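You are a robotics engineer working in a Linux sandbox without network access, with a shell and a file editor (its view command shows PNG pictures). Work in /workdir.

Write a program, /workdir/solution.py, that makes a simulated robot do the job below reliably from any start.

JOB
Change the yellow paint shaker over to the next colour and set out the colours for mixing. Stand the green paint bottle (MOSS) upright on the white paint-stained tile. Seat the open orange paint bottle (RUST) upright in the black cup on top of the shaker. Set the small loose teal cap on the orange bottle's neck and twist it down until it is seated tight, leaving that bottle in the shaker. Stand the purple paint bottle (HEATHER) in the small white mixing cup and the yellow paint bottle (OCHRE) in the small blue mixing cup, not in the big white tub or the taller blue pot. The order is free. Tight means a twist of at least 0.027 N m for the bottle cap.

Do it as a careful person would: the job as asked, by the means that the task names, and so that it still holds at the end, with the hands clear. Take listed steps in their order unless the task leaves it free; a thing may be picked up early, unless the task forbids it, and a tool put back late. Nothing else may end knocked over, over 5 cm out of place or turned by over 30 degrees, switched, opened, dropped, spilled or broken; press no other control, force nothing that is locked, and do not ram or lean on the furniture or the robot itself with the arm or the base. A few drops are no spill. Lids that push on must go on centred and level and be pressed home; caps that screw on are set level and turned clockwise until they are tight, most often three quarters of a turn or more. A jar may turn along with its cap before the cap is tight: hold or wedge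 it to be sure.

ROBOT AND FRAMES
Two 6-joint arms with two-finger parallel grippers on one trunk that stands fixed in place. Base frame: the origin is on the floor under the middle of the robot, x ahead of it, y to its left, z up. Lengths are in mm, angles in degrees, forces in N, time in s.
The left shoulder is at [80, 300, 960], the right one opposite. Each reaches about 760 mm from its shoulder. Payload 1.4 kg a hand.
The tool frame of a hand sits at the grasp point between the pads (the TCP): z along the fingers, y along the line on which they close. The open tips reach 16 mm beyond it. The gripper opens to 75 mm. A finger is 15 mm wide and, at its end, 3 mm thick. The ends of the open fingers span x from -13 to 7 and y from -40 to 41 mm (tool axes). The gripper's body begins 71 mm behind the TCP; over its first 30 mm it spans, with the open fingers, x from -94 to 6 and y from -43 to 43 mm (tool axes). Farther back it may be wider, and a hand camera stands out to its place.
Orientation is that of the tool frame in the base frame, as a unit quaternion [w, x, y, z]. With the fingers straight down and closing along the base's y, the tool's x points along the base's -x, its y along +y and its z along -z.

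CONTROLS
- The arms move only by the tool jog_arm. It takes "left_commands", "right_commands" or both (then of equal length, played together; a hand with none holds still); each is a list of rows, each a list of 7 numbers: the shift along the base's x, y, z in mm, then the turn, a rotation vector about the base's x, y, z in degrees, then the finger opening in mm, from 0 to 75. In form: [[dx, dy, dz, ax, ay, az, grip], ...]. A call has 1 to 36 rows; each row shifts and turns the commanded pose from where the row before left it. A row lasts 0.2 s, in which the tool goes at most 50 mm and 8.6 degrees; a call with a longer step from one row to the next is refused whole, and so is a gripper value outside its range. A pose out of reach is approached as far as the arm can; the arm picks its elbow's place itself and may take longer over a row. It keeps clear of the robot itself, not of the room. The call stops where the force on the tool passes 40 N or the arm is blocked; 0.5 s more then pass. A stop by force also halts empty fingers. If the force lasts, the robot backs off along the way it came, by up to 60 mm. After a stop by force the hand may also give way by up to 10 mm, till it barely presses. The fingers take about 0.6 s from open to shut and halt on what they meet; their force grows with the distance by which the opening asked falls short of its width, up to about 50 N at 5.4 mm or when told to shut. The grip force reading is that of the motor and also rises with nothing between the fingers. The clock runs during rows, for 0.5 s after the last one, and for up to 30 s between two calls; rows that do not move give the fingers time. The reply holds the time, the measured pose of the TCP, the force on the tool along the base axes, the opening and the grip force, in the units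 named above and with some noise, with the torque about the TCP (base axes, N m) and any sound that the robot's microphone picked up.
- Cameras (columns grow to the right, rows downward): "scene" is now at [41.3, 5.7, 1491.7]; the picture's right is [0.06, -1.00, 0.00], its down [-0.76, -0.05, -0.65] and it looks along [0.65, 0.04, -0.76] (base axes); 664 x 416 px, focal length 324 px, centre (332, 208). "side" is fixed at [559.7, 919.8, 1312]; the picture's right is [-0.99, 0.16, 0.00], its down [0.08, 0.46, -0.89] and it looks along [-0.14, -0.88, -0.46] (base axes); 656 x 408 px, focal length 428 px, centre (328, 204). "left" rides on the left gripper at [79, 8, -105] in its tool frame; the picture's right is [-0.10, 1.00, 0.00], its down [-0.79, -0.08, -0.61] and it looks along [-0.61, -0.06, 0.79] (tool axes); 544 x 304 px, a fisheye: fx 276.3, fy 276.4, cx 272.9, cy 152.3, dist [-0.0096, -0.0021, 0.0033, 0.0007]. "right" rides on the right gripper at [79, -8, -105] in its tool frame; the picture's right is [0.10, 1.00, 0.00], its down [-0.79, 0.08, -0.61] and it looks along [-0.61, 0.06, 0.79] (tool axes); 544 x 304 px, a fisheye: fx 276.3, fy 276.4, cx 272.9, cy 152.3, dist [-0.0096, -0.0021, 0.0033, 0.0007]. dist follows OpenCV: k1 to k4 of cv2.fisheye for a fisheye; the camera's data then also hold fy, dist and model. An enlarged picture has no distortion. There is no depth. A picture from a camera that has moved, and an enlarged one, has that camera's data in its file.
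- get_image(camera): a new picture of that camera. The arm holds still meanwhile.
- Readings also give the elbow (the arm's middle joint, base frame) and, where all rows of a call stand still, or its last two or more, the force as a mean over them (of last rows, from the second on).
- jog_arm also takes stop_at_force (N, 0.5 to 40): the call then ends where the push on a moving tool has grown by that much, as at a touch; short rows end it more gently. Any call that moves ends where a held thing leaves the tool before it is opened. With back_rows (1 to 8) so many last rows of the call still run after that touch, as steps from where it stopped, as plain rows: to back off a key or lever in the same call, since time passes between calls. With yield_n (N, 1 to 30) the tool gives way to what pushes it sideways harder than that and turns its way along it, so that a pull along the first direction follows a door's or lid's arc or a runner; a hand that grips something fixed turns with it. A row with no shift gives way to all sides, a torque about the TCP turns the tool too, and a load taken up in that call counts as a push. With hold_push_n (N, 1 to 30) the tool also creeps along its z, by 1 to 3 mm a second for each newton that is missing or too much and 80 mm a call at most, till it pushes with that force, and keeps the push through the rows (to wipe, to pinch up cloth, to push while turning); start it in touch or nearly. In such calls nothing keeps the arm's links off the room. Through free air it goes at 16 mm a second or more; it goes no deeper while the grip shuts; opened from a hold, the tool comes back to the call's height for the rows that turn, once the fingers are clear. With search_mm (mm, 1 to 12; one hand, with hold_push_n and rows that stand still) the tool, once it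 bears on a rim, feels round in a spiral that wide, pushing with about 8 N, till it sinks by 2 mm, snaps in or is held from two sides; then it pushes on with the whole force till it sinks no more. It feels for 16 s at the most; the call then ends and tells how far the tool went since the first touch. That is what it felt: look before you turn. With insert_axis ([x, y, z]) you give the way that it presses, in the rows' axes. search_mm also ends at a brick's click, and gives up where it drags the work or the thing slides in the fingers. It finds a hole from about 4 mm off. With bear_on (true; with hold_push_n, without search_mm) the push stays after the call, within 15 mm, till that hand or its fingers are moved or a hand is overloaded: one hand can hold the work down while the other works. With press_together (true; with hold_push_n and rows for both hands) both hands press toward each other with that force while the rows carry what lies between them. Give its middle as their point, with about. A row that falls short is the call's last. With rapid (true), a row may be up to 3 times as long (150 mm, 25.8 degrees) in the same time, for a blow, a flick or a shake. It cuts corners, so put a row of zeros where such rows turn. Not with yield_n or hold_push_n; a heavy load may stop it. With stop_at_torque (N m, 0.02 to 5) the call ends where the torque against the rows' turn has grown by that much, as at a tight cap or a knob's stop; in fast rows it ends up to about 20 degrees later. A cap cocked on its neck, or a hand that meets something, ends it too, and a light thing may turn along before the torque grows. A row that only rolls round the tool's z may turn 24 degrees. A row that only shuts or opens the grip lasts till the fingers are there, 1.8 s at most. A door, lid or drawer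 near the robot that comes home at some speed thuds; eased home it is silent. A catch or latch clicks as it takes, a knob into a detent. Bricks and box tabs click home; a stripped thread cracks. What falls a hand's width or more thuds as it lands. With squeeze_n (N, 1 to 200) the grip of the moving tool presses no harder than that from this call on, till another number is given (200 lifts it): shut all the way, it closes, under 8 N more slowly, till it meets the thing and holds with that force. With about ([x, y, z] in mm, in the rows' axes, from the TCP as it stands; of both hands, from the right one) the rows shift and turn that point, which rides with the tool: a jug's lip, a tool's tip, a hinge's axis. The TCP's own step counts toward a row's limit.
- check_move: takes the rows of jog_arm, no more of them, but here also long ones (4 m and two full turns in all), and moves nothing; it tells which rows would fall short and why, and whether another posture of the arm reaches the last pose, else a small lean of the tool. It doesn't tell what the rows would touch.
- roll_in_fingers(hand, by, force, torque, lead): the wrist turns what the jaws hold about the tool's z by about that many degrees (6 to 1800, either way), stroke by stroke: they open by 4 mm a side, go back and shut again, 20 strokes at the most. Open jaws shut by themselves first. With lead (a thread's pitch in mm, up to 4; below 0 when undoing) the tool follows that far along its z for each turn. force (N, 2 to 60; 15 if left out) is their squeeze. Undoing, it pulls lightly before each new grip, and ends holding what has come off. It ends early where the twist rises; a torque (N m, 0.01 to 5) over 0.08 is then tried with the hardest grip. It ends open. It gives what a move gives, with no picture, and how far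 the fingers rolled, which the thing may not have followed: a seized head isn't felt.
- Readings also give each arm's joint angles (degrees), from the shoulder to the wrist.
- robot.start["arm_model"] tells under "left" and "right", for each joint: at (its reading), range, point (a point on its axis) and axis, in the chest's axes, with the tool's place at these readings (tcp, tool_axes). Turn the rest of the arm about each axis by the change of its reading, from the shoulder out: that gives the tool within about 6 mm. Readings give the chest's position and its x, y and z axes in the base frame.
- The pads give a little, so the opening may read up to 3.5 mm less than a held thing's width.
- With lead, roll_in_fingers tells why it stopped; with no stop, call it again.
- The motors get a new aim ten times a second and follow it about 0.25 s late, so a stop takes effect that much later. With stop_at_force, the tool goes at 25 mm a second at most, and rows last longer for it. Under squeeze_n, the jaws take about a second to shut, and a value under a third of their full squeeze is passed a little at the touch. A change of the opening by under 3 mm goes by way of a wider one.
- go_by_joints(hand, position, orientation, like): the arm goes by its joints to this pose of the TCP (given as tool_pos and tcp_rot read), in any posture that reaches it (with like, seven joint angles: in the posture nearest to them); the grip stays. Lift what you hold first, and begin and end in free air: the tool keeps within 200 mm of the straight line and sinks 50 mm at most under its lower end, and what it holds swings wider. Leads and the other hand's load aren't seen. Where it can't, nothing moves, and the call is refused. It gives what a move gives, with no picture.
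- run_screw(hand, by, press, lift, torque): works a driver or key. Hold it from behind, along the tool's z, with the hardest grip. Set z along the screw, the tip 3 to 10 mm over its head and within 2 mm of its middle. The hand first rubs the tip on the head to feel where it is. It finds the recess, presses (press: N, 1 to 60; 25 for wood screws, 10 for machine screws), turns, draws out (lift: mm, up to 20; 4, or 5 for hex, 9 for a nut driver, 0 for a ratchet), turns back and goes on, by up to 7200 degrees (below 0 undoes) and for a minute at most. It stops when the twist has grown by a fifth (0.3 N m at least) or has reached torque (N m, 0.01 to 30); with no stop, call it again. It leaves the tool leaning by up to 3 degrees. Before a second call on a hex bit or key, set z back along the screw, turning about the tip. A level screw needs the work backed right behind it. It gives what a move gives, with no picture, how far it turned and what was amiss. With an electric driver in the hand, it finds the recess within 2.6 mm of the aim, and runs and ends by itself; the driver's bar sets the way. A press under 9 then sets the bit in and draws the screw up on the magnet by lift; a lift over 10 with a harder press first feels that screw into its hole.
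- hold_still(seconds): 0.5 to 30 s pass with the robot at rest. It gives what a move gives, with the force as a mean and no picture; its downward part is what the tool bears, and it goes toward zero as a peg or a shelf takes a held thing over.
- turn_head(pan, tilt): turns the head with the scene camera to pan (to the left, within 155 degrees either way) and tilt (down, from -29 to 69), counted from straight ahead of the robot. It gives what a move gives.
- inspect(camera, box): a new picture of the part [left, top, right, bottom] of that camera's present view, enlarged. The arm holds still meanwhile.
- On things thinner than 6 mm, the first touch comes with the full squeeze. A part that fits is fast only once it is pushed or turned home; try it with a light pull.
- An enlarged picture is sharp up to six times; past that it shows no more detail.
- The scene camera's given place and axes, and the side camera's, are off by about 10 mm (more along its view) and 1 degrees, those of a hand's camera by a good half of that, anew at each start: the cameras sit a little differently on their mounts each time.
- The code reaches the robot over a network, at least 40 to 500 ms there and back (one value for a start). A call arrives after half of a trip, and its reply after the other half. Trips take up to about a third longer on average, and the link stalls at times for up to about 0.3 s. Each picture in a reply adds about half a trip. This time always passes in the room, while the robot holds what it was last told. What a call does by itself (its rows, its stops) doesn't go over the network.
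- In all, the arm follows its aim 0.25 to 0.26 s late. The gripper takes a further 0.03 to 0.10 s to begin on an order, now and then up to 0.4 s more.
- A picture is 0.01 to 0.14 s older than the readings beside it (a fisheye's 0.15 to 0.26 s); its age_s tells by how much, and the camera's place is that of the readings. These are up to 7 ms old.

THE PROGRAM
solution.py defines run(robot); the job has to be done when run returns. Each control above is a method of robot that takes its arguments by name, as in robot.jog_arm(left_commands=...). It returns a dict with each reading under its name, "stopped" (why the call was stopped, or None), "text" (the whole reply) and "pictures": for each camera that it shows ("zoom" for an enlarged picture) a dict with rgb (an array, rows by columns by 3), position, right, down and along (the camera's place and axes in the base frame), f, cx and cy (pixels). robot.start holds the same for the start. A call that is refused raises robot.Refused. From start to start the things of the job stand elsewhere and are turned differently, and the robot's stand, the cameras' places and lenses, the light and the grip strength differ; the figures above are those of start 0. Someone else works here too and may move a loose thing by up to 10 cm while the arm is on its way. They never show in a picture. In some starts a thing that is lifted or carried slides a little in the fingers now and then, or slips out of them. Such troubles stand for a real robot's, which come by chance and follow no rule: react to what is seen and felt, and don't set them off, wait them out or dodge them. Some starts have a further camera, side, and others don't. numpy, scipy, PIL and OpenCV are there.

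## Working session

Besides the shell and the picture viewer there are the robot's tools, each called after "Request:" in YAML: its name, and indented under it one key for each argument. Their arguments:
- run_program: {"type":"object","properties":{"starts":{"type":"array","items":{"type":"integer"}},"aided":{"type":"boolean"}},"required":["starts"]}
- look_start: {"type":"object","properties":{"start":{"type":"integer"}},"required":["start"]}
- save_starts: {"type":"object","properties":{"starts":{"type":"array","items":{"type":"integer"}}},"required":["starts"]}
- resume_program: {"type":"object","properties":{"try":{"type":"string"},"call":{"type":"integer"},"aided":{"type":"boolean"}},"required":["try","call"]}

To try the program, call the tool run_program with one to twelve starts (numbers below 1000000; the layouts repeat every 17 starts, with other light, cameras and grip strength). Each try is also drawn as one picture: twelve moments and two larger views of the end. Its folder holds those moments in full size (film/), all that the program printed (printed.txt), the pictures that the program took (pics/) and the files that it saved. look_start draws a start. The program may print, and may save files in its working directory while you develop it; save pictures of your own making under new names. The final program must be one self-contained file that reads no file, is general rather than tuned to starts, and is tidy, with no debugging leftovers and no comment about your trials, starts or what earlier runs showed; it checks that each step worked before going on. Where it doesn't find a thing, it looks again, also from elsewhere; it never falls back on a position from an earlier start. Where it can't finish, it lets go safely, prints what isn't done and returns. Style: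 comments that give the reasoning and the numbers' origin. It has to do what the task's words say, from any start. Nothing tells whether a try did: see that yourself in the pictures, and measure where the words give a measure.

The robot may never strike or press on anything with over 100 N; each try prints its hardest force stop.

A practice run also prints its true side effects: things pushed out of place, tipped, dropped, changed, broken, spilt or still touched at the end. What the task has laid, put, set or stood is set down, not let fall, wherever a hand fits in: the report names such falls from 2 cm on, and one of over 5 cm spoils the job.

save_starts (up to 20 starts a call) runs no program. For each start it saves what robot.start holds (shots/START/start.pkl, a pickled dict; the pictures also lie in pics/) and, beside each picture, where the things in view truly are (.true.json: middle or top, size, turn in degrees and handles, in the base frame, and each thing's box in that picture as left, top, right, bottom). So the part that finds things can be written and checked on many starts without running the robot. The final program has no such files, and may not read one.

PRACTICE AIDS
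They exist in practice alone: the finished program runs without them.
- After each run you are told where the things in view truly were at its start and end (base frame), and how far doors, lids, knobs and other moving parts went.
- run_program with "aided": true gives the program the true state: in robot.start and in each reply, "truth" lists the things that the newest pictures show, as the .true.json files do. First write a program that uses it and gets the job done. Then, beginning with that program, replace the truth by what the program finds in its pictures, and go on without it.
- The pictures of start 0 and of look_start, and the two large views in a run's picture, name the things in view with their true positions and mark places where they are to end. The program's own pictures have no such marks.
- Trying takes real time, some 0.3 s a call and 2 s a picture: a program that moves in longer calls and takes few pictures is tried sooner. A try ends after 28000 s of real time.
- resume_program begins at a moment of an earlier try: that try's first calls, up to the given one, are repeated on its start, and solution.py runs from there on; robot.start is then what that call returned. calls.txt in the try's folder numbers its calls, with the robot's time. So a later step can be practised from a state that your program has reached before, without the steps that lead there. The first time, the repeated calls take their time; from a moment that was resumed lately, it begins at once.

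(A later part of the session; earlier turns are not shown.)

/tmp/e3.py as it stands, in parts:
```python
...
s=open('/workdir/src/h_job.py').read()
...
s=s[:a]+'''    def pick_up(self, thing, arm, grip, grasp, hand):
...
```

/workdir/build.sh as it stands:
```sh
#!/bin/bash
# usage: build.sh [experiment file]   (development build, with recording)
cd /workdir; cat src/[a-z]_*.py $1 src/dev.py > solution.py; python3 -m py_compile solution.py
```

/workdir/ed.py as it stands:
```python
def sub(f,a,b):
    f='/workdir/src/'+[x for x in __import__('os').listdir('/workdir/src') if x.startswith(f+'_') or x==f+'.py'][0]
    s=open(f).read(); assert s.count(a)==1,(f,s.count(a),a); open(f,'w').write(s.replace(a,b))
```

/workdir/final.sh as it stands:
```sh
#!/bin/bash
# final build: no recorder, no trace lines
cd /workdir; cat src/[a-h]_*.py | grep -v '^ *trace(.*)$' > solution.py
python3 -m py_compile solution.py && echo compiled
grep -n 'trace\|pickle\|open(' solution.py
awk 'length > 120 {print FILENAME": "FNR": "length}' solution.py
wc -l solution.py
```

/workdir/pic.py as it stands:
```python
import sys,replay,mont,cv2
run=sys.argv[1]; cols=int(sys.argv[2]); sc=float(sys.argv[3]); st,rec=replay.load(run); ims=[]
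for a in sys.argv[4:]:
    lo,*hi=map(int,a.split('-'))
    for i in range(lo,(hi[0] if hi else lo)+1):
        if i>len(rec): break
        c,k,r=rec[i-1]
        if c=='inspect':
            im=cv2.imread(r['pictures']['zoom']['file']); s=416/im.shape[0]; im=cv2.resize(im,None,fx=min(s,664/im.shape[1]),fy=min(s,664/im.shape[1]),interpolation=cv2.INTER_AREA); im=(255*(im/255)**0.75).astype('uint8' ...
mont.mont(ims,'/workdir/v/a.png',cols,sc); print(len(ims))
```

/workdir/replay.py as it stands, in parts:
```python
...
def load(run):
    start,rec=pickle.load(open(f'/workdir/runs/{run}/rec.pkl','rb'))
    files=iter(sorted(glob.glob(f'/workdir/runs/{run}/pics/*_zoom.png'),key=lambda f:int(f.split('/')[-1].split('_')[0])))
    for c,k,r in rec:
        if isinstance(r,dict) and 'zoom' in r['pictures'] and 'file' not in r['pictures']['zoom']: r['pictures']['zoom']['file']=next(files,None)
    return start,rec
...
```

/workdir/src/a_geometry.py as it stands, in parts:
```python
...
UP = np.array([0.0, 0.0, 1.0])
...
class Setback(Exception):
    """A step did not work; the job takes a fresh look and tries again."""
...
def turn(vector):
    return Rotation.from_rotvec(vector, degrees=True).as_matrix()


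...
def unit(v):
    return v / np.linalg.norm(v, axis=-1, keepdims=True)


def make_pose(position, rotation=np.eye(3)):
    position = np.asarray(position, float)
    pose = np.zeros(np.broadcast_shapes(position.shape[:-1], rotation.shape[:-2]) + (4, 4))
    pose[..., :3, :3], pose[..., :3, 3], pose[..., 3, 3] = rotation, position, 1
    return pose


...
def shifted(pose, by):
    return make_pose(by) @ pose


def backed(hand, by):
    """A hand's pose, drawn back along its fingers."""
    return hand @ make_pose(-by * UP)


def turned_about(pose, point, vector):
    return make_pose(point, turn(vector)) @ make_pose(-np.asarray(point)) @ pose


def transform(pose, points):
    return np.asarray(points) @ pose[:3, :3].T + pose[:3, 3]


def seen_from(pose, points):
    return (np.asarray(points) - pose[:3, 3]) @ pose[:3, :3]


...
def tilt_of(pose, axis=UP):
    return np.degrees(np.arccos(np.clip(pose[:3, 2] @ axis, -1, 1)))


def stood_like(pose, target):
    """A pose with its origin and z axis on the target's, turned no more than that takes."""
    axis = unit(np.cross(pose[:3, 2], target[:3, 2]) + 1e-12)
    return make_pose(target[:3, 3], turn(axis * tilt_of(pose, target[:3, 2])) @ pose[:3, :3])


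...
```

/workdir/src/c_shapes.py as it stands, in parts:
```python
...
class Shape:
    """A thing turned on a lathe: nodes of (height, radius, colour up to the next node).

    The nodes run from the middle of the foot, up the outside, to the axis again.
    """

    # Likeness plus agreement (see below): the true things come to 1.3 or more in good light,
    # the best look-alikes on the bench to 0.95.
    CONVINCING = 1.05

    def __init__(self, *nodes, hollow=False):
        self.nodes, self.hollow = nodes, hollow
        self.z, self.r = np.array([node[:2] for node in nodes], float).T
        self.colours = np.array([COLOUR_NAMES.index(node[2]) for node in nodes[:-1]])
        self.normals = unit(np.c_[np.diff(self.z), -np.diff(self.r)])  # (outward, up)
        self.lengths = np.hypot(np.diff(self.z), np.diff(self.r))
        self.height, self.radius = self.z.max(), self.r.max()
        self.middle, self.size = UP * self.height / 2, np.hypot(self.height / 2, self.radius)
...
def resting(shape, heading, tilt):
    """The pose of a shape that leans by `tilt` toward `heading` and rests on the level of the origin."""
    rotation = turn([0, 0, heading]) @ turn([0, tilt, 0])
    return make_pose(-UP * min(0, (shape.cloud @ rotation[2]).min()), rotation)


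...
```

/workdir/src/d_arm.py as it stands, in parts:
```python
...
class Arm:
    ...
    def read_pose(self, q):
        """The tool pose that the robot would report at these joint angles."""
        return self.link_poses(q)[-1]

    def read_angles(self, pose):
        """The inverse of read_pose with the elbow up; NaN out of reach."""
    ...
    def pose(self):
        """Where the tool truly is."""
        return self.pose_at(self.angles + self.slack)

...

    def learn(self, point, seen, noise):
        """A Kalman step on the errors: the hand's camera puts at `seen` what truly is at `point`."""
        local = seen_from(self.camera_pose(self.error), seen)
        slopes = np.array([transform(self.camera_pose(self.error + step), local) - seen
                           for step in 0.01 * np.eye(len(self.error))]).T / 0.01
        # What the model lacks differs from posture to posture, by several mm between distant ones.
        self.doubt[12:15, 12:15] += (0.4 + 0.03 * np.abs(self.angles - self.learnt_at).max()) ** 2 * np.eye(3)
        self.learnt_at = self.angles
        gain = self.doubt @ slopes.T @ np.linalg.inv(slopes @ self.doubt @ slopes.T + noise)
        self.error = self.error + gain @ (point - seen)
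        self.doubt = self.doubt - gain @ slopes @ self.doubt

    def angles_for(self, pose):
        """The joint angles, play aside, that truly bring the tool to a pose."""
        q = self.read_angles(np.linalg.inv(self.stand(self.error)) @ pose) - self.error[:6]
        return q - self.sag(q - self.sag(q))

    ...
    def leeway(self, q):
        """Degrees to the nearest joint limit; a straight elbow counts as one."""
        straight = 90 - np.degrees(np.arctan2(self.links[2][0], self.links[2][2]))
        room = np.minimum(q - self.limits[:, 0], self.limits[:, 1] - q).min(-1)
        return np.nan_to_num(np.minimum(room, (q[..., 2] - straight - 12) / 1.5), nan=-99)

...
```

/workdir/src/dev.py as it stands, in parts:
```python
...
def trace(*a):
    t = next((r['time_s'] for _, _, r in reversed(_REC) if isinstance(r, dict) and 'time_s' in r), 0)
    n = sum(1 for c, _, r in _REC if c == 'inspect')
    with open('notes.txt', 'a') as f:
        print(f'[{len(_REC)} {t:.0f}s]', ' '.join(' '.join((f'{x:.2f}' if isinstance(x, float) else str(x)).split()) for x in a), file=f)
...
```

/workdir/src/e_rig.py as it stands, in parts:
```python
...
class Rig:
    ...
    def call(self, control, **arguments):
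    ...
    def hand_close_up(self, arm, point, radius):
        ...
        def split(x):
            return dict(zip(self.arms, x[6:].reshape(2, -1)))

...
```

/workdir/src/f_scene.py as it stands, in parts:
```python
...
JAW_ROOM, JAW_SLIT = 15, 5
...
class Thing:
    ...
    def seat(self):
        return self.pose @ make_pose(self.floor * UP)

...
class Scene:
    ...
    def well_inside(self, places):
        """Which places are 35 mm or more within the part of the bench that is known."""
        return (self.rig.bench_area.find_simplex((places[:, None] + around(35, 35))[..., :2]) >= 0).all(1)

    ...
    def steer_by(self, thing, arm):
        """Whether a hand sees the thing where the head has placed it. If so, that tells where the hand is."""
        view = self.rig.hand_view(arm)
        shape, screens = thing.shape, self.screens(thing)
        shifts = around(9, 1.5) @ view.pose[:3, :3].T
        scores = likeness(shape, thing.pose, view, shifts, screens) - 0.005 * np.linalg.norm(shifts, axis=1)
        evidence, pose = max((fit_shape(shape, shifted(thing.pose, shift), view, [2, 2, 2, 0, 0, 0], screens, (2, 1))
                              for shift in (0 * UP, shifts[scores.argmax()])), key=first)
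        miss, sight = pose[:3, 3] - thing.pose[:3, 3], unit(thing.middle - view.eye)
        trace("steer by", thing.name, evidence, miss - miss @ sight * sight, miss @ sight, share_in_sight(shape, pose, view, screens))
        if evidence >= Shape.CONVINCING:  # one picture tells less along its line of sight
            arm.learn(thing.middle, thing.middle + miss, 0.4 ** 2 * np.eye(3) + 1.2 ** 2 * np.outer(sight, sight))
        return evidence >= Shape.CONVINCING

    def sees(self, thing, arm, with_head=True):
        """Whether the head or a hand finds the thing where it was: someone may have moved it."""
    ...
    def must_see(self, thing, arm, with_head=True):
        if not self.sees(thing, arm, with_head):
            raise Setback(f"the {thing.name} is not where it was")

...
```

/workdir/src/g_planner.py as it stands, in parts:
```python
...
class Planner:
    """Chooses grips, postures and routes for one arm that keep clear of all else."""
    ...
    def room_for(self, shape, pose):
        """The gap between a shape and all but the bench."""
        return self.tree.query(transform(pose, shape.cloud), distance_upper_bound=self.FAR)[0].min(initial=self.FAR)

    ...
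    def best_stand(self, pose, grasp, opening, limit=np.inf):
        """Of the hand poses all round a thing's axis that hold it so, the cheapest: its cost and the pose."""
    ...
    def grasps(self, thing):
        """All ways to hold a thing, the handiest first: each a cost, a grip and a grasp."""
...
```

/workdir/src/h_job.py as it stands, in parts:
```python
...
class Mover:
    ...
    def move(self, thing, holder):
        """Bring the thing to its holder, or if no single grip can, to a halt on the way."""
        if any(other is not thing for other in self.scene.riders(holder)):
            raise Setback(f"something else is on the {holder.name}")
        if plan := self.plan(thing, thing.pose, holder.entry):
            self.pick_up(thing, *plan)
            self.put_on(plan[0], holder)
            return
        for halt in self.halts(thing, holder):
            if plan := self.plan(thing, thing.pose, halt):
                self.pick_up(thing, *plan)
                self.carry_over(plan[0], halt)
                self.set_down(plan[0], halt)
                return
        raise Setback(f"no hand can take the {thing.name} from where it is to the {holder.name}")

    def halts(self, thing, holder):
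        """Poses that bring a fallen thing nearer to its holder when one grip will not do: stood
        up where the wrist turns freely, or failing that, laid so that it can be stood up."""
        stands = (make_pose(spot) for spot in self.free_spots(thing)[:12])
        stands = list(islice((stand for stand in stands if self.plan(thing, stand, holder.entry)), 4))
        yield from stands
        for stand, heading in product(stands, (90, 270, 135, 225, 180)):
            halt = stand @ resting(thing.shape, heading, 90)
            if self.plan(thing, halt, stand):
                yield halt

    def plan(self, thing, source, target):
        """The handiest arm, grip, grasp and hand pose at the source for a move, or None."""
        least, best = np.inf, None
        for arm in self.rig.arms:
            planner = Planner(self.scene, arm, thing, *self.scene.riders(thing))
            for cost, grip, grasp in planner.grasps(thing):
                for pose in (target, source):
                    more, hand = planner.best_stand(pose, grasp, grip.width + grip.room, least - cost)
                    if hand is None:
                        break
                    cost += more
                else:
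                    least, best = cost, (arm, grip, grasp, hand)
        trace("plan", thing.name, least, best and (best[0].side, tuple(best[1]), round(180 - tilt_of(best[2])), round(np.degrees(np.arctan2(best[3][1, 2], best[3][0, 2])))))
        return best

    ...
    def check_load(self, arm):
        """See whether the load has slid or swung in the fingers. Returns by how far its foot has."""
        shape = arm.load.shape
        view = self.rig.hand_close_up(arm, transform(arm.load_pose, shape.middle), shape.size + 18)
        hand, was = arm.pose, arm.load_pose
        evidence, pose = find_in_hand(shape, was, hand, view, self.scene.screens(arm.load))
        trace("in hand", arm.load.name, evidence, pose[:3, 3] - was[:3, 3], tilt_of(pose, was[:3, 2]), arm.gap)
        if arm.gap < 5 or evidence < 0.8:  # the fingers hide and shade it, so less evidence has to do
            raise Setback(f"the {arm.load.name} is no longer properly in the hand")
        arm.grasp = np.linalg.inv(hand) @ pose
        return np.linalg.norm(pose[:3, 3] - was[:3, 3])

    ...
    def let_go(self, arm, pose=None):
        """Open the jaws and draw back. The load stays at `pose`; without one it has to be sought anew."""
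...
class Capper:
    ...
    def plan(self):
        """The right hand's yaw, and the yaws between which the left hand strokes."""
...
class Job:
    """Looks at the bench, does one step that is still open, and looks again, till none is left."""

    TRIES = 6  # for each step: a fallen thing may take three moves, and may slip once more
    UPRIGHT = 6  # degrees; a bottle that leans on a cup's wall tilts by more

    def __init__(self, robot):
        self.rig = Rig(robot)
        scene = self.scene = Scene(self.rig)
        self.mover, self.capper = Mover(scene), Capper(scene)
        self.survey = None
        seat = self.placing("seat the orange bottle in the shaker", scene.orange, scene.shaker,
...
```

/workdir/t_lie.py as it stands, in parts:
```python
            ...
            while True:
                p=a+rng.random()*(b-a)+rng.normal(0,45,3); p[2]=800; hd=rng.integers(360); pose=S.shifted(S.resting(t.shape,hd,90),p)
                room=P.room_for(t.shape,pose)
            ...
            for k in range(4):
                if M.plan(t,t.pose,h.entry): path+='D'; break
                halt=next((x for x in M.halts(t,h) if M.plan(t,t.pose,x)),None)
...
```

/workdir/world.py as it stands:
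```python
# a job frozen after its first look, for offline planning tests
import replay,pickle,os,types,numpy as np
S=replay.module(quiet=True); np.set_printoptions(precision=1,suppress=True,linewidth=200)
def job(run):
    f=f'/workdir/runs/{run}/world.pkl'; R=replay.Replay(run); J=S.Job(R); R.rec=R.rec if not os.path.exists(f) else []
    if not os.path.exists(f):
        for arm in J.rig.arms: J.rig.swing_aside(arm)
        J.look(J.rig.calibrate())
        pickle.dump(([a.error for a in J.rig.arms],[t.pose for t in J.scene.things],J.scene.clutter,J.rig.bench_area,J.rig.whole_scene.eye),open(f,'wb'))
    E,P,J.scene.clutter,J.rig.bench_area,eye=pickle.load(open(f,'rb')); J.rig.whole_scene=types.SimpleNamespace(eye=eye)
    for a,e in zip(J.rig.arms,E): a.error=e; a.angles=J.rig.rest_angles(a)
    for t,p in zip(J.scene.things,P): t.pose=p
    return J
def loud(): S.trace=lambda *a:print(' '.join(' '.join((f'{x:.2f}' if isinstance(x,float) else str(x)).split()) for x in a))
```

```bash
cd /workdir && nproc && ls runs/*/world.pkl && cat > t_cov.py <<'EOF'
from world import *
import sys,time,collections
rng=np.random.default_rng(int(sys.argv[1])); N=int(sys.argv[2])
def pickable(s,t,pose,backs=(0,30,60,90),ups=(30,65),grips=None,extra=0):
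    for arm in s.rig.arms:
        P=S.Planner(s,arm,t)
        for cost,grip,grasp in G[t.name]:
            if grips and grip not in grips: continue
            hands=pose@P.SPINS@np.linalg.inv(grasp); hands=hands[(np.abs(hands[:,2,1])<0.4)&(hands[:,2,2]<-0.2)]
            if not len(hands): continue
            st=[S.backed(hands,b) for b in backs]+[S.shifted(hands,z*S.UP) for z in ups]
            q=arm.angles_for(np.vstack(st)).reshape(len(st),-1,6); lee=arm.leeway(q).min(0)
            for k in np.flatnonzero(lee>2.5):
                if np.isfinite(P.cost(q[:,k],grip.width+grip.room+extra)): return True
    return False
C=collections.Counter()
for r in sys.argv[3:]:
    J=job(r); s=J.scene; M=J.mover
    G={t.name:S.Planner(s,J.rig.left,t).grasps(t) for t in s.things if t.grips}
    for t,h in ((s.green,s.tile),(s.orange,s.shaker),(s.cap,s.orange),(s.purple,s.white_cup),(s.yellow,s.blue_cup)):
        a,b=t.pose[:3,3].copy(),h.seat[:3,3]
        for n in range(N):
            P=S.Planner(s,J.rig.left,t)
            while True:
                c=a if t is s.green else b
                p=c+rng.normal(0,85 if h.floor>10 or t is s.green else 50,3); p[2]=800; hd=rng.integers(360); pose=S.resting(t.shape,hd,90); pose=S.shifted(pose,p-S.transform(pose,t.shape.middle)*[1,1,0])
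                room=P.room_for(t.shape,pose)
                if room>2 and s.well_inside(p[None])[0] and np.linalg.norm(p-s.shaker.pose[:3,3])>55: break
            if pickable(s,t,pose): res='ok'
            else:
                res='short'*pickable(s,t,pose,(0,15))
                g=t.grips[1]
                for sk in (20,-20,35,-35,50,-50):
                    if pickable(s,t,S.turned_about(pose,S.transform(pose,g.height*S.UP),sk*S.UP),grips=[g],extra=g.width/np.cos(np.radians(sk))-g.width+15*abs(np.tan(np.radians(sk)))): res+=f' skew{abs(sk)}'; break
                res=res or 'FAIL'
                print(r[4:],t.name[:6],res,(p-s.shaker.pose[:3,3])[:2].round(),p[:2].round(),'h',hd,'room',round(room),flush=True)
            C[t.name[:3],res]+=1
        t.pose=h.seat
print(sorted(C.items()))
EOF
export OMP_NUM_THREADS=1 OPENBLAS_NUM_THREADS=1; (time python3 t_cov.py 1 25 023_start9004 > /tmp/c1.txt) 2>&1 | grep real & python3 t_cov.py 2 25 023_start9006 > /tmp/c2.txt; wait; cat /tmp/c1.txt /tmp/c2.txt
```

```text
2
runs/014_start2/world.pkl
runs/014_start3/world.pkl
runs/014_start6/world.pkl
runs/015_start7/world.pkl
runs/016_start15/world.pkl
runs/016_start16/world.pkl
runs/018_start24/world.pkl
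runs/018_start28/world.pkl
runs/018_start30/world.pkl
runs/023_start9004/world.pkl
real	0m19.180s
start9004 green   skew20 [78. -2.] [603. 207.] h 222 room 5
start9004 green  FAIL [-33. 138.] [492. 347.] h 210 room 5
start9004 green  FAIL [ 32. -57.] [557. 151.] h 193 room 3
start9004 green   skew20 [159. -82.] [684. 126.] h 27 room 40
start9004 orange FAIL [ 64. -27.] [589. 181.] h 51 room 6
start9004 orange  skew50 [-46. -53.] [479. 155.] h 314 room 9
start9004 orange  skew20 [122. -54.] [647. 154.] h 233 room 40
start9004 orange FAIL [75. -0.] [600. 208.] h 267 room 14
start9004 orange FAIL [ 181. -143.] [706.  66.] h 191 room 40
start9004 cap  skew35 [ 87. -57.] [612. 151.] h 264 room 40
start9004 cap  skew20 [ 49. -64.] [574. 144.] h 355 room 19
start9004 cap FAIL [66. -9.] [591. 199.] h 7 room 5
start9004 cap  skew20 [ 74. -61.] [599. 147.] h 158 room 35
start9004 cap FAIL [74. 30.] [599. 239.] h 79 room 19
start9004 cap  skew35 [ 5. 75.] [530. 283.] h 151 room 15
start9004 cap FAIL [-57. -20.] [469. 188.] h 103 room 3
start9004 purple FAIL [  14. -447.] [ 540. -239.] h 115 room 10
start9004 purple short skew20 [ -67. -439.] [ 458. -231.] h 81 room 13
start9004 purple  skew20 [  37. -453.] [ 563. -245.] h 268 room 27
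start9004 purple FAIL [  -7. -513.] [ 518. -305.] h 35 room 5
start9004 purple FAIL [  15. -494.] [ 541. -285.] h 66 room 6
start9004 yellow FAIL [ 152. -278.] [678. -70.] h 171 room 11
start9004 yellow FAIL [ 195. -296.] [720. -87.] h 320 room 4
start9004 yellow FAIL [ 230. -362.] [ 756. -154.] h 8 room 15
start9004 yellow FAIL [ 233. -329.] [ 758. -121.] h 230 room 20
start9004 yellow  skew50 [ 120. -251.] [645. -43.] h 277 room 40
start9004 yellow FAIL [ 247. -367.] [ 772. -158.] h 335 room 25
start9004 yellow FAIL [ 198. -277.] [723. -68.] h 345 room 21
start9004 yellow  skew50 [ 120. -241.] [645. -33.] h 312 room 40
start9004 yellow FAIL [ 222. -239.] [748. -31.] h 144 room 40
start9004 yellow FAIL [ 135. -370.] [ 661. -162.] h 119 room 26
start9004 yellow  skew35 [ 126. -276.] [651. -68.] h 269 room 28
start9004 yellow  skew20 [ 117. -303.] [643. -95.] h 70 room 29
start9004 yellow FAIL [ 204. -413.] [ 729. -204.] h 349 room 40
start9004 yellow FAIL [ 143. -352.] [ 669. -144.] h 93 room 5
start9004 yellow FAIL [ 203. -266.] [728. -58.] h 295 room 26
start9004 yellow FAIL [ 235. -310.] [ 760. -101.] h 332 room 12
start9004 yellow FAIL [ 185. -243.] [710. -34.] h 284 room 30
[(('cap', ' skew20'), 2), (('cap', ' skew35'), 2), (('cap', 'FAIL'), 3), (('cap', 'ok'), 18), (('gre', ' skew20'), 2), (('gre', 'FAIL'), 2), (('gre', 'ok'), 21), (('ora', ' skew20'), 1), (('ora', ' skew50'), 1), (('ora', 'FAIL'), 3), (('ora', 'ok'), 20), (('pur', ' skew20'), 1), (('pur', 'FAIL'), 3), (('pur', 'ok'), 20), (('pur', 'short skew20'), 1), (('yel', ' skew20'), 1), (('yel', ' skew35'), 1), (('yel', ' skew50'), 2), (('yel', 'FAIL'), 13), (('yel', 'ok'), 8)]
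start9006 green  FAIL [153.  97.] [664. 240.] h 33 room 40
start9006 green  FAIL [66. 24.] [577. 167.] h 110 room 9
start9006 green  FAIL [202.  23.] [713. 166.] h 130 room 40
start9006 green  FAIL [150.  30.] [661. 173.] h 281 room 40
start9006 green  FAIL [159. -89.] [670.  54.] h 277 room 40
start9006 green  FAIL [177.  -4.] [688. 139.] h 104 room 40
start9006 orange FAIL [ 64. -20.] [575. 123.] h 265 room 4
start9006 orange  skew20 [130.  63.] [641. 206.] h 284 room 40
start9006 orange  skew20 [166.  17.] [678. 161.] h 357 room 40
start9006 orange  skew50 [63. 32.] [574. 175.] h 321 room 3
start9006 orange  skew20 [158.  72.] [669. 216.] h 118 room 40
start9006 cap FAIL [-58. -25.] [453. 118.] h 134 room 3
start9006 cap FAIL [ 69. -21.] [580. 122.] h 158 room 12
start9006 cap FAIL [223. -34.] [734. 110.] h 8 room 40
start9006 cap  skew50 [114. -45.] [625.  98.] h 241 room 40
start9006 cap  skew20 [125.  35.] [636. 178.] h 175 room 40
start9006 cap FAIL [ 189. -144.] [700.  -1.] h 186 room 40
start9006 cap FAIL [102. -51.] [613.  93.] h 265 room 40
start9006 cap FAIL [65. -7.] [576. 136.] h 57 room 5
start9006 cap FAIL [12. 62.] [523. 205.] h 18 room 3
start9006 cap FAIL [162. -18.] [673. 125.] h 163 room 40
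start9006 purple  skew20 [ 108. -428.] [ 619. -285.] h 90 room 6
start9006 purple  skew20 [  53. -501.] [ 564. -357.] h 326 room 10
start9006 purple  skew50 [ 192. -472.] [ 703. -329.] h 311 room 40
start9006 purple  skew35 [  85. -437.] [ 596. -294.] h 285 room 2
start9006 purple FAIL [ 133. -468.] [ 644. -325.] h 298 room 6
start9006 purple  skew20 [ 178. -486.] [ 689. -343.] h 169 room 21
start9006 purple FAIL [ 144. -531.] [ 655. -388.] h 185 room 18
start9006 yellow  skew50 [  12. -458.] [ 523. -315.] h 144 room 14
start9006 yellow  skew50 [   7. -379.] [ 518. -236.] h 40 room 10
start9006 yellow FAIL [  59. -387.] [ 570. -244.] h 310 room 7
start9006 yellow  skew50 [  12. -459.] [ 523. -315.] h 346 room 15
[(('cap', ' skew20'), 1), (('cap', ' skew50'), 1), (('cap', 'FAIL'), 8), (('cap', 'ok'), 15), (('gre', 'FAIL'), 6), (('gre', 'ok'), 19), (('ora', ' skew20'), 3), (('ora', ' skew50'), 1), (('ora', 'FAIL'), 1), (('ora', 'ok'), 20), (('pur', ' skew20'), 3), (('pur', ' skew35'), 1), (('pur', ' skew50'), 1), (('pur', 'FAIL'), 2), (('pur', 'ok'), 18), (('yel', ' skew50'), 3), (('yel', 'FAIL'), 1), (('yel', 'ok'), 21)]
```

```bash
cd /workdir && python3 - <<'EOF'
import replay,numpy as np
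st,rec=replay.load('023_start9004')
for i in range(56,63):
    c,k,r=rec[i]; print(i+1,c,len(k.get('left_commands',[])),r.get('time_s'),r.get('left_tool_pos'),r.get('left_force'),r.get('left_finger_gap'),r.get('left_grasp_force'),[x for x in r if x not in rec[56][2]])
print(rec[58][2]['text'][:400]); print(np.round(rec[58][1]['left_commands'],1)[:,2])
EOF
ls runs/023_start9004/film; grep -l "left the tool" runs/0{14,15,16,17,18,20,21,22,23}*/printed.txt
```

```text
57 jog_arm 2 122.3 [516.5, 201.7, 908.4] [-1.0, 0.6, 0.5] 24.0 10.5 []
58 inspect 0 None None None None None ['1.95 times; it has an f, cx and cy of its own']
59 jog_arm 9 126.3 [514.1, 202.1, 936.5] [0.8, 0.8, 0.9] 0.0 0.1 ['stopped in row 9 (left hand)']
60 hold_still 0 128.1 [514.2, 202.3, 936.6] [-0.5, 0.0, -0.2] 0.0 0.1 []
61 jog_arm 2 129.7 [514.2, 202.5, 936.6] [0.1, 0.4, 0.0] 30.0 0.0 []
62 jog_arm 13 133.2 [460.6, 213.0, 1007.6] [2.5, -0.3, 1.7] 30.0 0.0 []
63 jog_arm 19 137.8 [119.4, 556.8, 1014.3] [0.3, -3.2, -2.5] 30.0 0.0 []
time_s: 126.3
left_tool_pos: [514.1, 202.1, 936.5]
left_tcp_rot: [0.308, 0.101, 0.945, -0.029]
left_force: [0.8, 0.8, 0.9]
left_ft_torque: [0.02, -0.06, -0.07]
left_finger_gap: 0.0
left_grasp_force: 0.1
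left_joint angles: [12.4, 20.3, 0.0, 95.2, 28.5, 90.5, 0.1]
left_elbow: [169.0, 276.2, 1208.0]
right_tool_pos: [119.8, -559.8, 1016.9]
right_tcp_rot: [0.074, 0.573, 0.815, -0.053]
right_force: [0.4
[11.9  5.8  5.8  5.8  5.8  4.1  1.8  0.  -4.3]
00_0s.png
01_28s.png
02_64s.png
03_96s.png
04_128s.png
05_195s.png
06_260s.png
07_333s.png
08_414s.png
09_517s.png
10_649s.png
11_760s.png
runs/014_start6/printed.txt
runs/015_start10/printed.txt
runs/016_start14/printed.txt
runs/016_start6/printed.txt
runs/017_start25/printed.txt
runs/020_start33/printed.txt
runs/022_start3039/printed.txt
runs/023_start9004/printed.txt
```

```bash
cd /workdir && for r in 014_start6 015_start10 016_start14 016_start6 017_start25; do echo "== $r"; grep -B2 -A7 "SETBACK.*left the tool" runs/$r/notes.txt | grep -v "confirm\|STOPPED\|travel\| reg " | cut -c1-200; done; ls -d runs/0{14,15,16,17,18,20,21,22,23}* | wc -l; python3 - <<'EOF'
import replay,numpy as np
for run in "014_start6 015_start10 016_start14 016_start6 017_start25".split():
    st,rec=replay.load(run)
    for i,(c,k,r) in enumerate(rec):
        if isinstance(r,dict) and 'left the tool' in (r.get('stopped') or ''):
            side='left' if 'left_commands' in k else 'right'
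            j=max(j for j in range(i) if rec[j][1].get('squeeze_n',200)<100)
            print(run,'dt',round(r['time_s']-rec[j][2]['time_s'],1),'moved',np.subtract(r[side+'_tool_pos'],rec[j][2][side+'_tool_pos']).round(),'gap',r[side+'_finger_gap'],'row',r['stopped'][:18],len(k[side+'_commands']))
EOF
python3 -c "
import cv2
im=cv2.imread('runs/023_start9004/film/04_128s.png'); print(im.shape); cv2.imwrite('v/a.png',cv2.resize(im[100:300,150:450],None,fx=3,fy=3,interpolation=cv2.INTER_CUBIC))"
```

```text
== 014_start6
[285 417s] SETBACK the right arm stopped in row 10 (right hand): the held thing left the tool; the commanded pose is now the measured one
[289 425s] TRUTH bottle[653,-326,813]t94y6 cup[652,-377,821]t84y-7
== 015_start10
[279 425s] SETBACK the right arm stopped in row 8 (right hand): the held thing left the tool; the commanded pose is now the measured one
[283 433s] TRUTH bottle[521,-220,813]t90y178
== 016_start14
[275 491s] carry [[466, -259, 12], [480, -238, 16], [494, -218, 16], [509, -198, 16], [523, -178, 56], [537, -158, 56], [551, -138, 51]]
[276 496s] SETBACK the right arm stopped in row 17 (right hand): the held thing left the tool; the commanded pose is now the measured one
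[280 505s] TRUTH bottle[541,-158,838]t0y-79 cup[545,-157,821]t0y109
== 016_start6
[299 483s] carry [[468, -264, 11], [491, -256, 16], [514, -248, 16], [537, -240, 56], [560, -233, 56], [583, -225, 51]]
[300 485s] SETBACK the right arm stopped in row 9 (right hand): the held thing left the tool; the commanded pose is now the measured one
[304 494s] TRUTH bottle[513,-247,834]t0y-104
== 017_start25
[240 491s] carry [[473, -403, 21], [493, -393, 22], [513, -383, 62], [532, -372, 62], [552, -362, 62]]
[241 494s] SETBACK the right arm stopped in row 9 (right hand): the held thing left the tool; the commanded pose is now the measured one
[245 502s] TRUTH bottle[489,-390,834]t0y-88 cap[489,-390,863]t0y-88
70
014_start6 dt 5.3 moved [163.  16.  95.] gap 0.0 row stopped in row 10  10
015_start10 dt 4.1 moved [112.  -8.  68.] gap 0.0 row stopped in row 8 ( 9
016_start14 dt 7.1 moved [ 82. 123.  51.] gap 0.0 row stopped in row 17  17
016_start6 dt 4.6 moved [66. 23. 42.] gap 0.0 row stopped in row 9 ( 15
017_start25 dt 6.1 moved [47. 28. 60.] gap 0.0 row stopped in row 9 ( 13
(400, 640, 3)
```

View /workdir/v/a.png

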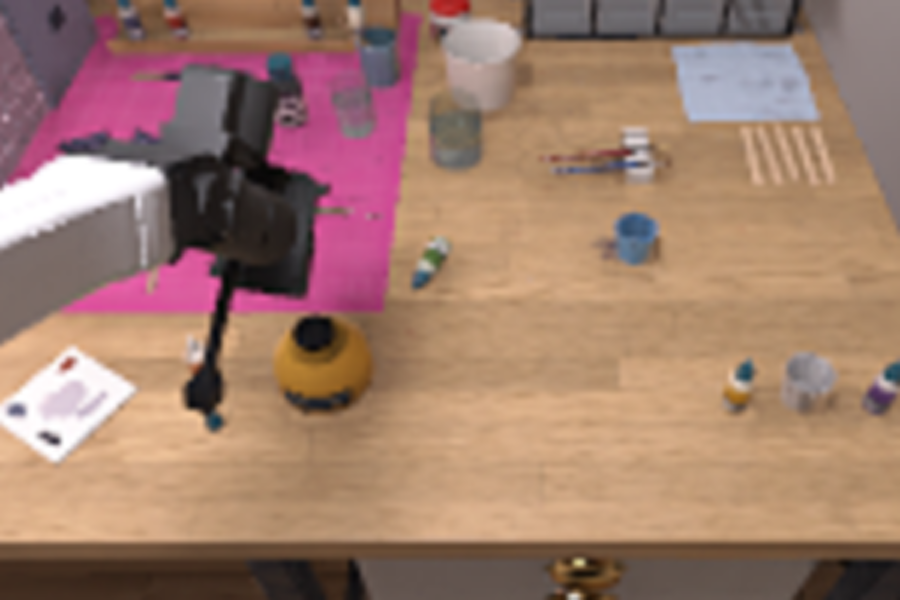

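```bash
cd /workdir && python3 - <<'EOF'
from ed import sub
sub('f', '''Grip = namedtuple("Grip", "height depth width room cost", defaults=[JAW_ROOM, 0])
BODY_GRIPS = [Grip(37, 6.5, 25), Grip(37, 4.5, 25, 8, 6), Grip(18, 6.5, 25, 8, 7)]
NECK_GRIP = Grip(61, 6.5, 17.3, 10, 7)
CAP_GRIPS = [Grip(11.7, 6.5, 17.3), Grip(7.5, 3.5, 17.3, 15, 0.5), Grip(6, 3, 17.3, 8, 4)]
''', '''# Where no hand can get square to a lying thing, the jaws come at a `skew`, wider by about
# a millimetre for each degree, and swing it round as they shut.
Grip = namedtuple("Grip", "height depth width room cost skew", defaults=[JAW_ROOM, 0, 0])
ASKEW = [(abs(skew) + 3, 8 + abs(skew) / 5, skew) for skew in (22, -22, 44, -44)]
BODY_GRIPS = [Grip(37, 6.5, 25), Grip(37, 4.5, 25, 8, 6), Grip(18, 6.5, 25, 8, 7),
              *(Grip(37, 6.5, 25, *askew) for askew in ASKEW)]
NECK_GRIP = Grip(61, 6.5, 17.3, 10, 7)
CAP_GRIPS = [Grip(11.7, 6.5, 17.3), Grip(7.5, 3.5, 17.3, 15, 0.5), Grip(6, 3, 17.3, 8, 4),
             *(Grip(7.5, 3.5, 17.3, *askew) for askew in ASKEW)]
''')
sub('h', '''                for pose in (target, source):
                    more, hand = planner.best_stand(pose, grasp, grip.width + grip.room, least - cost)
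''', '''                swung = turned_about(source, transform(source, grip.height * UP), grip.skew * UP)
                for pose, room in ((target, min(grip.room, JAW_ROOM)), (swung, grip.room)):
                    more, hand = planner.best_stand(pose, grasp, grip.width + room, least - cost)
''')
sub('h', '''        for back in (25, 0):
            self.scene.must_see(thing, arm, with_head=back > 0)
            hand = stood_like(hand @ grasp, thing.pose) @ np.linalg.inv(grasp)
''', '''        for back in (25, 0):
            was = thing.pose
            self.scene.must_see(thing, arm, with_head=back > 0)
            hand = stood_like(was, thing.pose) @ np.linalg.inv(was) @ hand
''')
sub('h', '''        miss, source = seen_from(arm.pose, hand[:3, 3]), thing.pose
''', '''        miss = seen_from(arm.pose, hand[:3, 3])
''')
sub('h', '''            self.let_go(arm, source)
''', '''            self.let_go(arm, hand @ grasp)
''')
sub('g', '''        arm, hands = self.arm, pose @ self.SPINS @ np.linalg.inv(grasp)
''', '''        arm, hands = self.arm, pose @ self.SPINS @ np.linalg.inv(grasp)
        hands = hands[np.abs(hands[:, 2, 1]) < 0.6]  # with steeper jaws, one finger would be under the thing
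''')
EOF
./final.sh; python3 lint.py; echo 'RESUME=("023_start9004", 63)' > exp_resume.py; ./build.sh exp_resume.py
```

```text
compiled
1966 solution.py
unused def run 1958
unused local hides eye
unused local face eye
```

Request:
resume_program:
  try: "023_start9004"
  call: 63
  aided: true

```text
start 9004: the program ran to its end; ended at 824 s after 371 calls; force stops 0; side effects: none; picture: runs/024_start9004/film.png
truly, at the start (base frame, mm): paint bottle middle [520.0, 200.0, 900.0], turned -90.0 degrees; palette tile middle [483.0, 455.0, 803.0], turned -32.0 degrees; paint bottle middle [514.0, 319.0, 834.0], turned -161.0 degrees; paint shaker cup top [520.0, 200.0, 866.0], turned -90.0 degrees; paint bottle middle [480.0, -350.0, 834.0], turned -90.0 degrees; mixing cup middle [491.0, -278.0, 821.0], turned 112.0 degrees; paint bottle middle [480.0, -210.0, 834.0], turned -90.0 degrees; mixing cup middle [689.0, -130.0, 821.0], turned -59.0 degrees; bottle cap middle [480.0, -350.0, 863.0], turned -90.0 degrees; bottle cap middle [480.0, -210.0, 863.0], turned -90.0 degrees; bottle cap middle [460.0, 300.0, 811.0], turned -90.0 degrees; bottle cap middle [520.0, 200.0, 929.0], turned -90.0 degrees; top bench drawer unit drawer middle [643.0, -80.0, 623.0], slid to 0.0 (shut 0.0, open 475.0); shaker cup middle [520.0, 200.0, 865.0], slid to -0.0 (shut 0.0, open 4.0); paint shaker middle [520.0, 200.0, 828.0], turned -90.0 degrees
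truly, at the end (base frame, mm): paint bottle middle [481.0, 454.0, 841.0], turned -132.0 degrees; palette tile middle [483.0, 455.0, 803.0], turned -32.0 degrees; paint bottle middle [517.0, 201.0, 900.0], turned -171.0 degrees; paint shaker cup top [520.0, 200.0, 866.0], turned -90.0 degrees; paint bottle middle [489.0, -277.0, 838.0], turned -89.0 degrees; mixing cup middle [491.0, -278.0, 821.0], turned 112.0 degrees; paint bottle middle [688.0, -130.0, 838.0], turned -80.0 degrees; mixing cup middle [689.0, -130.0, 821.0], turned -59.0 degrees; bottle cap middle [481.0, 454.0, 870.0], turned -132.0 degrees
truly, parts that move: top bench drawer unit drawer slides from 0 (shut) to 475 (open) mm: 0 at the start, 0 to 0 on the way, 0 at the end; shaker cup slides from 0 (shut) to 4 (open) mm: -0 at the start, -0 to 0.1 on the way, -0 at the end; second bench drawer unit drawer slides from 0 (shut) to 475 (open) mm: 0 at the start, 0 to 0 on the way, 0 at the end
Setback while trying to stand the green bottle on the tile: the left arm stopped in row 9 (left hand): the held thing left the tool; the commanded pose is now the measured one.
Setback while trying to stand the green bottle on the tile: the green bottle is no longer properly in the hand.
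The cap turned by 361 degrees and then held against 0.08 N m.
Setback while trying to stand the green bottle on the tile: the green bottle is not where it was.
Setback while trying to stand the green bottle on the tile: the green bottle is no longer properly in the hand.
The job is done.
```

```bash
cd /workdir && awk '/STEP/{f=/green/} f' runs/024_start9004/notes.txt | grep -v " reg \|inf None\|confirm [^g]\|travel" | tail -n +8 | cut -c1-190 | sed 's/array//'
```

```text
[59 126s] STOPPED stopped in row 9 (left hand): the held thing left the tool; the commanded pose is now the measured one
[59 126s] SETBACK the left arm stopped in row 9 (left hand): the held thing left the tool; the commanded pose is now the measured one
[64 138s] TRUTH bottle[661,102,813]t90y68
[71 138s] seek green bottle [0.69 0.86 0.78 1.42 1.56 1.58] (([700.19, 101.65, 812.54]), 90)
[71 138s] STEP stand the green bottle on the tile
[71 138s] plan green bottle 16.67 ('left', (37, 6.5, 25, 25, 12.4, 22), 45, 2)
[74 167s] TRUTH cap[635,112,813]t90y68
[74 167s] confirm green bottle out of sight
[75 167s] steer by green bottle 1.41 [-0.01 0.13 -0.01] -0.27 1.00
[77 171s] steer by green bottle 1.08 [ 0.1 -0.31 0.4 ] 2.91 1.00
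[80 179s] gripped green bottle [-1.08 -0.54 -0.31] 24.00
[81 179s] TRUTH bottle[666,104,812]t90y89 cap[638,104,812]t90y89
[81 179s] in hand green bottle 0.59 [ 1.38 0.33 -1.11] 0.24 24.00
[81 179s] SETBACK the green bottle is no longer properly in the hand
[83 182s] in hand green bottle 0.63 [11.29 -1. -2.94] 2.52 24.00
[84 186s] carry None
[85 189s] STOPPED stopped in row 9 (left hand): the held thing left the tool; the commanded pose is now the measured one
[89 199s] TRUTH bottle[629,112,813]t90y92
[96 199s] seek green bottle [0.83 0.87 1.04 1.53 1.54 1.53] (([670.05, 124.84, 812.54]), 90)
[343 666s] STEP stand the green bottle on the tile
[343 666s] plan green bottle 4.27 ('left', (37, 6.5, 25, 15, 0, 0), 45, 3)
[347 680s] TRUTH cap[688,-130,867]t0y-80
[347 680s] confirm green bottle out of sight
[348 680s] steer by green bottle 1.31 [0.09 0.09 0.21] 5.95 1.00
[350 684s] steer by green bottle 1.02 [0.25 0.16 0.98] 4.51 1.00
[351 684s] confirm green bottle out of sight
[352 684s] steer by green bottle 1.00 [0.02 0.17 0.08] -0.09 1.00
[352 684s] SETBACK the green bottle is not where it was
[365 701s] confirm green bottle 1.52 [0. 0. 0.] 90.00 1.00 col 0.89
[365 701s] STEP stand the green bottle on the tile
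[365 701s] plan green bottle 4.27 ('left', (37, 6.5, 25, 15, 0, 0), 45, 3)
[369 715s] confirm green bottle out of sight
[370 715s] steer by green bottle 1.31 [0.03 0.45 0.1 ] 5.33 1.00
[372 719s] steer by green bottle 0.95 [ 0. -0.13 0.02] -0.56 1.00
[373 719s] confirm green bottle out of sight
[374 719s] steer by green bottle 1.13 [0.08 0.22 0.27] 1.41 1.00
[378 729s] gripped green bottle [-0.72 -0.41 0.39] 23.80
[379 729s] TRUTH bottle[629,113,812]t90y91 cap[601,113,812]t90y91
[379 729s] in hand green bottle 0.75 [-0.44 -0.09 -0.99] 0.59 23.80
[379 729s] SETBACK the green bottle is no longer properly in the hand
[381 731s] in hand green bottle 0.78 [-0.27 -0.18 -0.93] 0.54 23.80
[382 735s] carry [[667, 127, 27], [643, 141, 114], [619, 155, 123], [593, 165, 132], [567, 172, 152], [539, 175, 160], [511, 174, 159], [481, 168, 127], [451, 158, 125], [421, 145, 114], [39
[391 761s] TRUTH bottle[382,123,834]t0y179
[398 761s] confirm green bottle 1.45 [ 0.02 -1.05 0. ] 0.00 1.00 col 0.76
[398 761s] STEP stand the green bottle on the tile
[398 761s] plan green bottle 0.32 ('left', (37, 6.5, 25, 15, 0, 0), 38, -30)
[401 772s] TRUTH cap[382,123,863]t0y179
[401 772s] confirm green bottle 1.40 [-0.09 -0.03 0. ] 0.00 1.00 col 0.96
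[402 772s] steer by green bottle 1.60 [-0.21 0.09 -0.37] -0.38 1.00
[404 777s] steer by green bottle 1.56 [-0.03 -0.11 0.08] -0.06 1.00
[408 785s] gripped green bottle [-0.72 -0.17 -0.07] 24.00
[409 785s] TRUTH bottle[382,123,834]t0y180 cap[382,123,863]t0y180
[409 785s] in hand green bottle 1.51 [ 0.45 -0.23 -1.05] 0.28 24.00
[410 788s] carry [[388, 130, 21], [396, 157, 22], [404, 185, 22], [412, 213, 22], [420, 240, 22], [428, 268, 22], [436, 295, 22], [444, 323, 22], [452, 351, 22], [460, 379, 32], [468, 406, 3
[412 795s] TRUTH bottle[478,454,863]t1y-131 cap[478,454,891]t1y-131
[413 795s] steer by tile 1.99 [-0.08 0.5 0.07] -0.37 0.86
[414 795s] in hand green bottle 1.57 [-0.35 -0.08 0.06] 0.51 24.00
[417 802s] come to 24 [-0.24 0.06 22.55]
[418 804s] come to 11 [-0.98 0.53 11.25]
[419 804s] TRUTH bottle[480,455,853]t0y-131 cap[480,455,882]t0y-131
[419 804s] in hand green bottle 1.56 [0.01 0. 0.01] 0.09 24.00
[420 804s] steer by tile 1.97 [-0.18 0.56 -0.04] -0.44 0.86
[422 809s] come to 4 [-0.32 0.11 4.9 ]
[423 811s] come to 1 [-0.95 -0.32 0.64]
[427 820s] TRUTH bottle[481,454,841]t0y-132 cap[481,454,870]t0y-132
[434 820s] confirm green bottle 1.53 [-1.06 -0.17 0. ] 0.00 1.00 col 0.82
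```

```bash
cd /workdir && python3 pic.py 024_start9004 3 0.65 75 77 81 348 350 379; python3 - <<'EOF'
import replay,numpy as np
st,rec=replay.load('024_start9004')
for i in range(79,88):
    c,k,r=rec[i]; print(i+1,c,len(k.get('left_commands',[])),r.get('time_s'),r.get('left_tool_pos'),r.get('left_force'),r.get('left_finger_gap'),r.get('left_grasp_force'))
EOF
```

```text
6
80 jog_arm 2 179.4 [654.2, 105.2, 817.5] [1.8, -1.8, 0.6] 24.0 12.9
81 inspect 0 None None None None None
82 hold_still 0 182.1 [654.2, 105.2, 817.5] [2.0, -0.3, -0.2] 24.0 12.7
83 inspect 0 None None None None None
84 jog_arm 8 185.5 [651.8, 106.5, 832.7] [2.2, -1.2, -0.8] 24.0 12.5
85 jog_arm 21 188.8 [560.4, 120.8, 877.2] [-5.3, 1.1, 0.4] 2.7 0.1
86 jog_arm 2 190.2 [560.1, 120.1, 877.2] [-0.3, 0.8, 0.9] 30.0 0.0
87 jog_arm 13 193.7 [520.4, 145.2, 950.5] [1.9, -0.3, -0.5] 30.0 0.0
88 jog_arm 21 198.8 [119.0, 558.6, 1013.8] [0.2, 0.1, -0.4] 30.0 0.0
```

View /workdir/v/a.png

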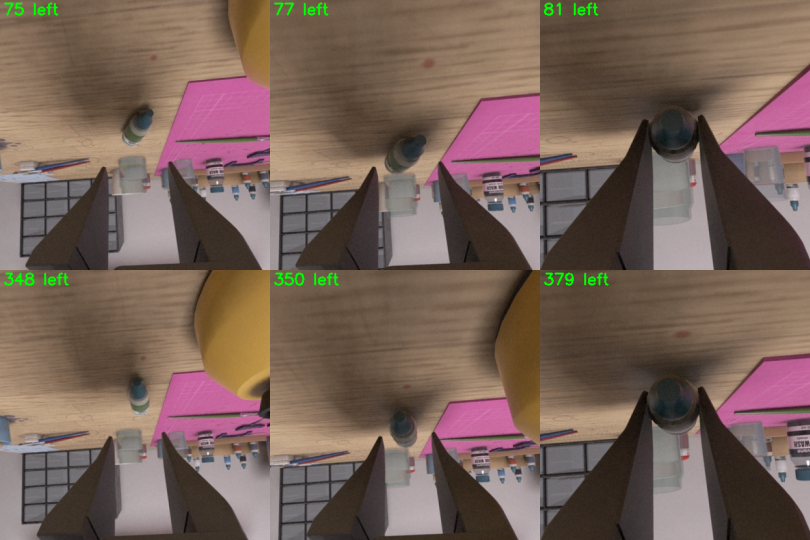

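```bash
cd /workdir && python3 - <<'EOF'
from ed import sub
sub('c', '''    # the best look-alikes on the bench to 0.95.
    CONVINCING = 1.05
''', '''    # the best look-alikes on the bench to 0.95, and bare wood to about 0.5.
    CONVINCING, PLAUSIBLE = 1.05, 0.8
''')
sub('f', '''        return evidence >= Shape.CONVINCING

    def sees(''', '''        lying = tilt_of(thing.pose) > 45  # then the hand sees it nearly end-on, and in its own shade
        return evidence >= (Shape.PLAUSIBLE if lying else Shape.CONVINCING)

    def sees(''')
sub('d', '''    def learn(self, point''', '''    def sees_end_on(self, grasp):
        """Whether the hand's camera looks within 20 degrees along a thing held so, and could not see it slide."""
        return abs(unit(self.TIP * UP - self.mount[:3, 3]) @ grasp[:3, 2]) > np.cos(np.radians(20))

    def learn(self, point''')
sub('h', '''        if plan := self.plan(thing, thing.pose, holder.entry):
''', '''        if plan := self.plan(thing, thing.pose, holder.entry, watched=True):
''')
sub('h', '''if self.plan(thing, stand, holder.entry)), 4))''', '''if self.plan(thing, stand, holder.entry, watched=True)), 4))''')
sub('h', '''    def plan(self, thing, source, target):
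        """The handiest arm, grip, grasp and hand pose at the source for a move, or None."""''',
'''    def plan(self, thing, source, target, watched=False):
        """The handiest arm, grip, grasp and hand pose at the source for a move, or None.

        A move onto a holder is `watched`: unlike the bare bench, a holder forgives no unseen slide.
        """''')
sub('h', '''                swung = turned_about(''', '''                if watched and arm.sees_end_on(grasp):
                    continue
                swung = turned_about(''')
sub('h', '''        shape = arm.load.shape
        view = self.rig.hand_close_up(arm, transform(arm.load_pose''', '''        if arm.gap > 5 and arm.sees_end_on(arm.grasp):
            return 0.0
        shape = arm.load.shape
        view = self.rig.hand_close_up(arm, transform(arm.load_pose''')
sub('h', '''evidence < 0.8:  # the fingers hide and shade it, so less evidence has to do''', '''evidence < Shape.PLAUSIBLE:  # the fingers hide and shade it, so that has to do''')
sub('h', '''TRIES = 6  # for each step: a fallen thing may take three moves, and may slip once more''', '''TRIES = 8  # for each step: a fallen thing may take three moves, and may slip once more''')
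EOF
./final.sh; python3 lint.py; ./build.sh; sed -i 's/M.plan(t,t.pose,h.entry)/M.plan(t,t.pose,h.entry,True)/; s/rng.normal(0,45,3)/rng.normal(0,70,3)/' t_lie.py; export OMP_NUM_THREADS=1 OPENBLAS_NUM_THREADS=1; timeout 560 python3 t_lie.py 1 8 green,purple 023_start9004 > /tmp/c1.txt & timeout 560 python3 t_lie.py 2 8 green,yellow 023_start9006 > /tmp/c2.txt; wait; cat /tmp/c1.txt /tmp/c2.txt
```

```text
compiled
1978 solution.py
unused def run 1970
unused local hides eye
unused local face eye
start9004 green  UD(561,361,h89,r30,3s) D(470,356,h112,r4,0s) D(636,450,h224,r40,0s) LD(483,386,h330,r3,11s) D(425,423,h251,r11,0s) LD(607,328,h27,r40,11s) LD(463,391,h327,r9,11s) LD(543,411,h53,r16,11s)
start9004 purple D(487,-335,h250,r40,0s) LD(637,-311,h338,r40,16s) LD(559,-345,h6,r40,14s) D(593,-274,h284,r40,1s) D(577,-313,h201,r35,1s) D(646,-353,h217,r40,1s) D(502,-373,h130,r40,1s) D(539,-330,h194,r35,1s)
start9006 green  UD(460,189,h120,r4,4s) D(427,314,h249,r31,0s) LD(524,353,h318,r34,8s) D(543,212,h175,r10,0s) D(476,333,h180,r25,0s) LD(560,420,h282,r33,8s) D(556,74,h193,r16,0s) D(513,303,h197,r3,0s)
start9006 yellow D(542,-240,h81,r10,1s) LD(541,-191,h3,r40,11s) D(443,-256,h281,r40,0s) D(435,-314,h188,r40,1s) D(378,-285,h167,r40,1s) LD(642,-243,h346,r40,10s) LD(397,-198,h352,r40,12s) LD(594,-282,h325,r13,19s)
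```

```bash
cd /workdir && cat > exp_drop2.py <<'EOF'

# dev experiment: let green fall over the shaker, and purple and yellow fall tilted
import os as _os
_rng = np.random.default_rng(int(_os.urandom(3).hex(), 16))
_todo = {"green", "purple", "yellow"}
_carry = Planner.carry
def _drop_carry(self, end):
    arm = self.arm; name = arm.load.name.split()[0]
    if name not in _todo: return _carry(self, end)
    _todo.discard(name); call = arm.rig.call
    def hacked(control, **k):
        key = arm.side + '_commands'
        if key not in k: return call(control, **k)
        rows = k[key]; n = int(_rng.integers(0, 4 if name == "green" else max(1, len(rows) // 2))); rows = rows[:n + 3]
        if name != "green":
            rows = rows[:n] + [[0, 0, 3, _s * 7, 0, 0, 0] for _s in [_rng.choice([-1, 1])] * 5] + [[0.0] * 7 for _ in range(3)]; n += 5
            rows = [[float(x) for x in r] for r in rows]
        for r in rows[n:]: r[6] = 45
        arm.rig.call = call; trace("DROPPING", name, n, len(k[key]))
        call(control, **{key: rows})
        P = arm.read_pose(arm.aim)
        for r in rows: P = make_pose(P[:3, 3] + r[:3], turn(r[3:6]) @ P[:3, :3])
        arm.aim = arm.read_angles(P); arm.opening = 45; arm.load = None
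        raise Setback("DROP")
    arm.rig.call = hacked
    _carry(self, end)
Planner.carry = _drop_carry
_init = Job.__init__
def _init2(self, robot):
    _init(self, robot); del self.steps[2:4]
Job.__init__ = _init2
_print = print
def print(s): 
    if "DROP" not in s: _print(s)
EOF
./build.sh exp_drop2.py
```

```text
(no output)
```

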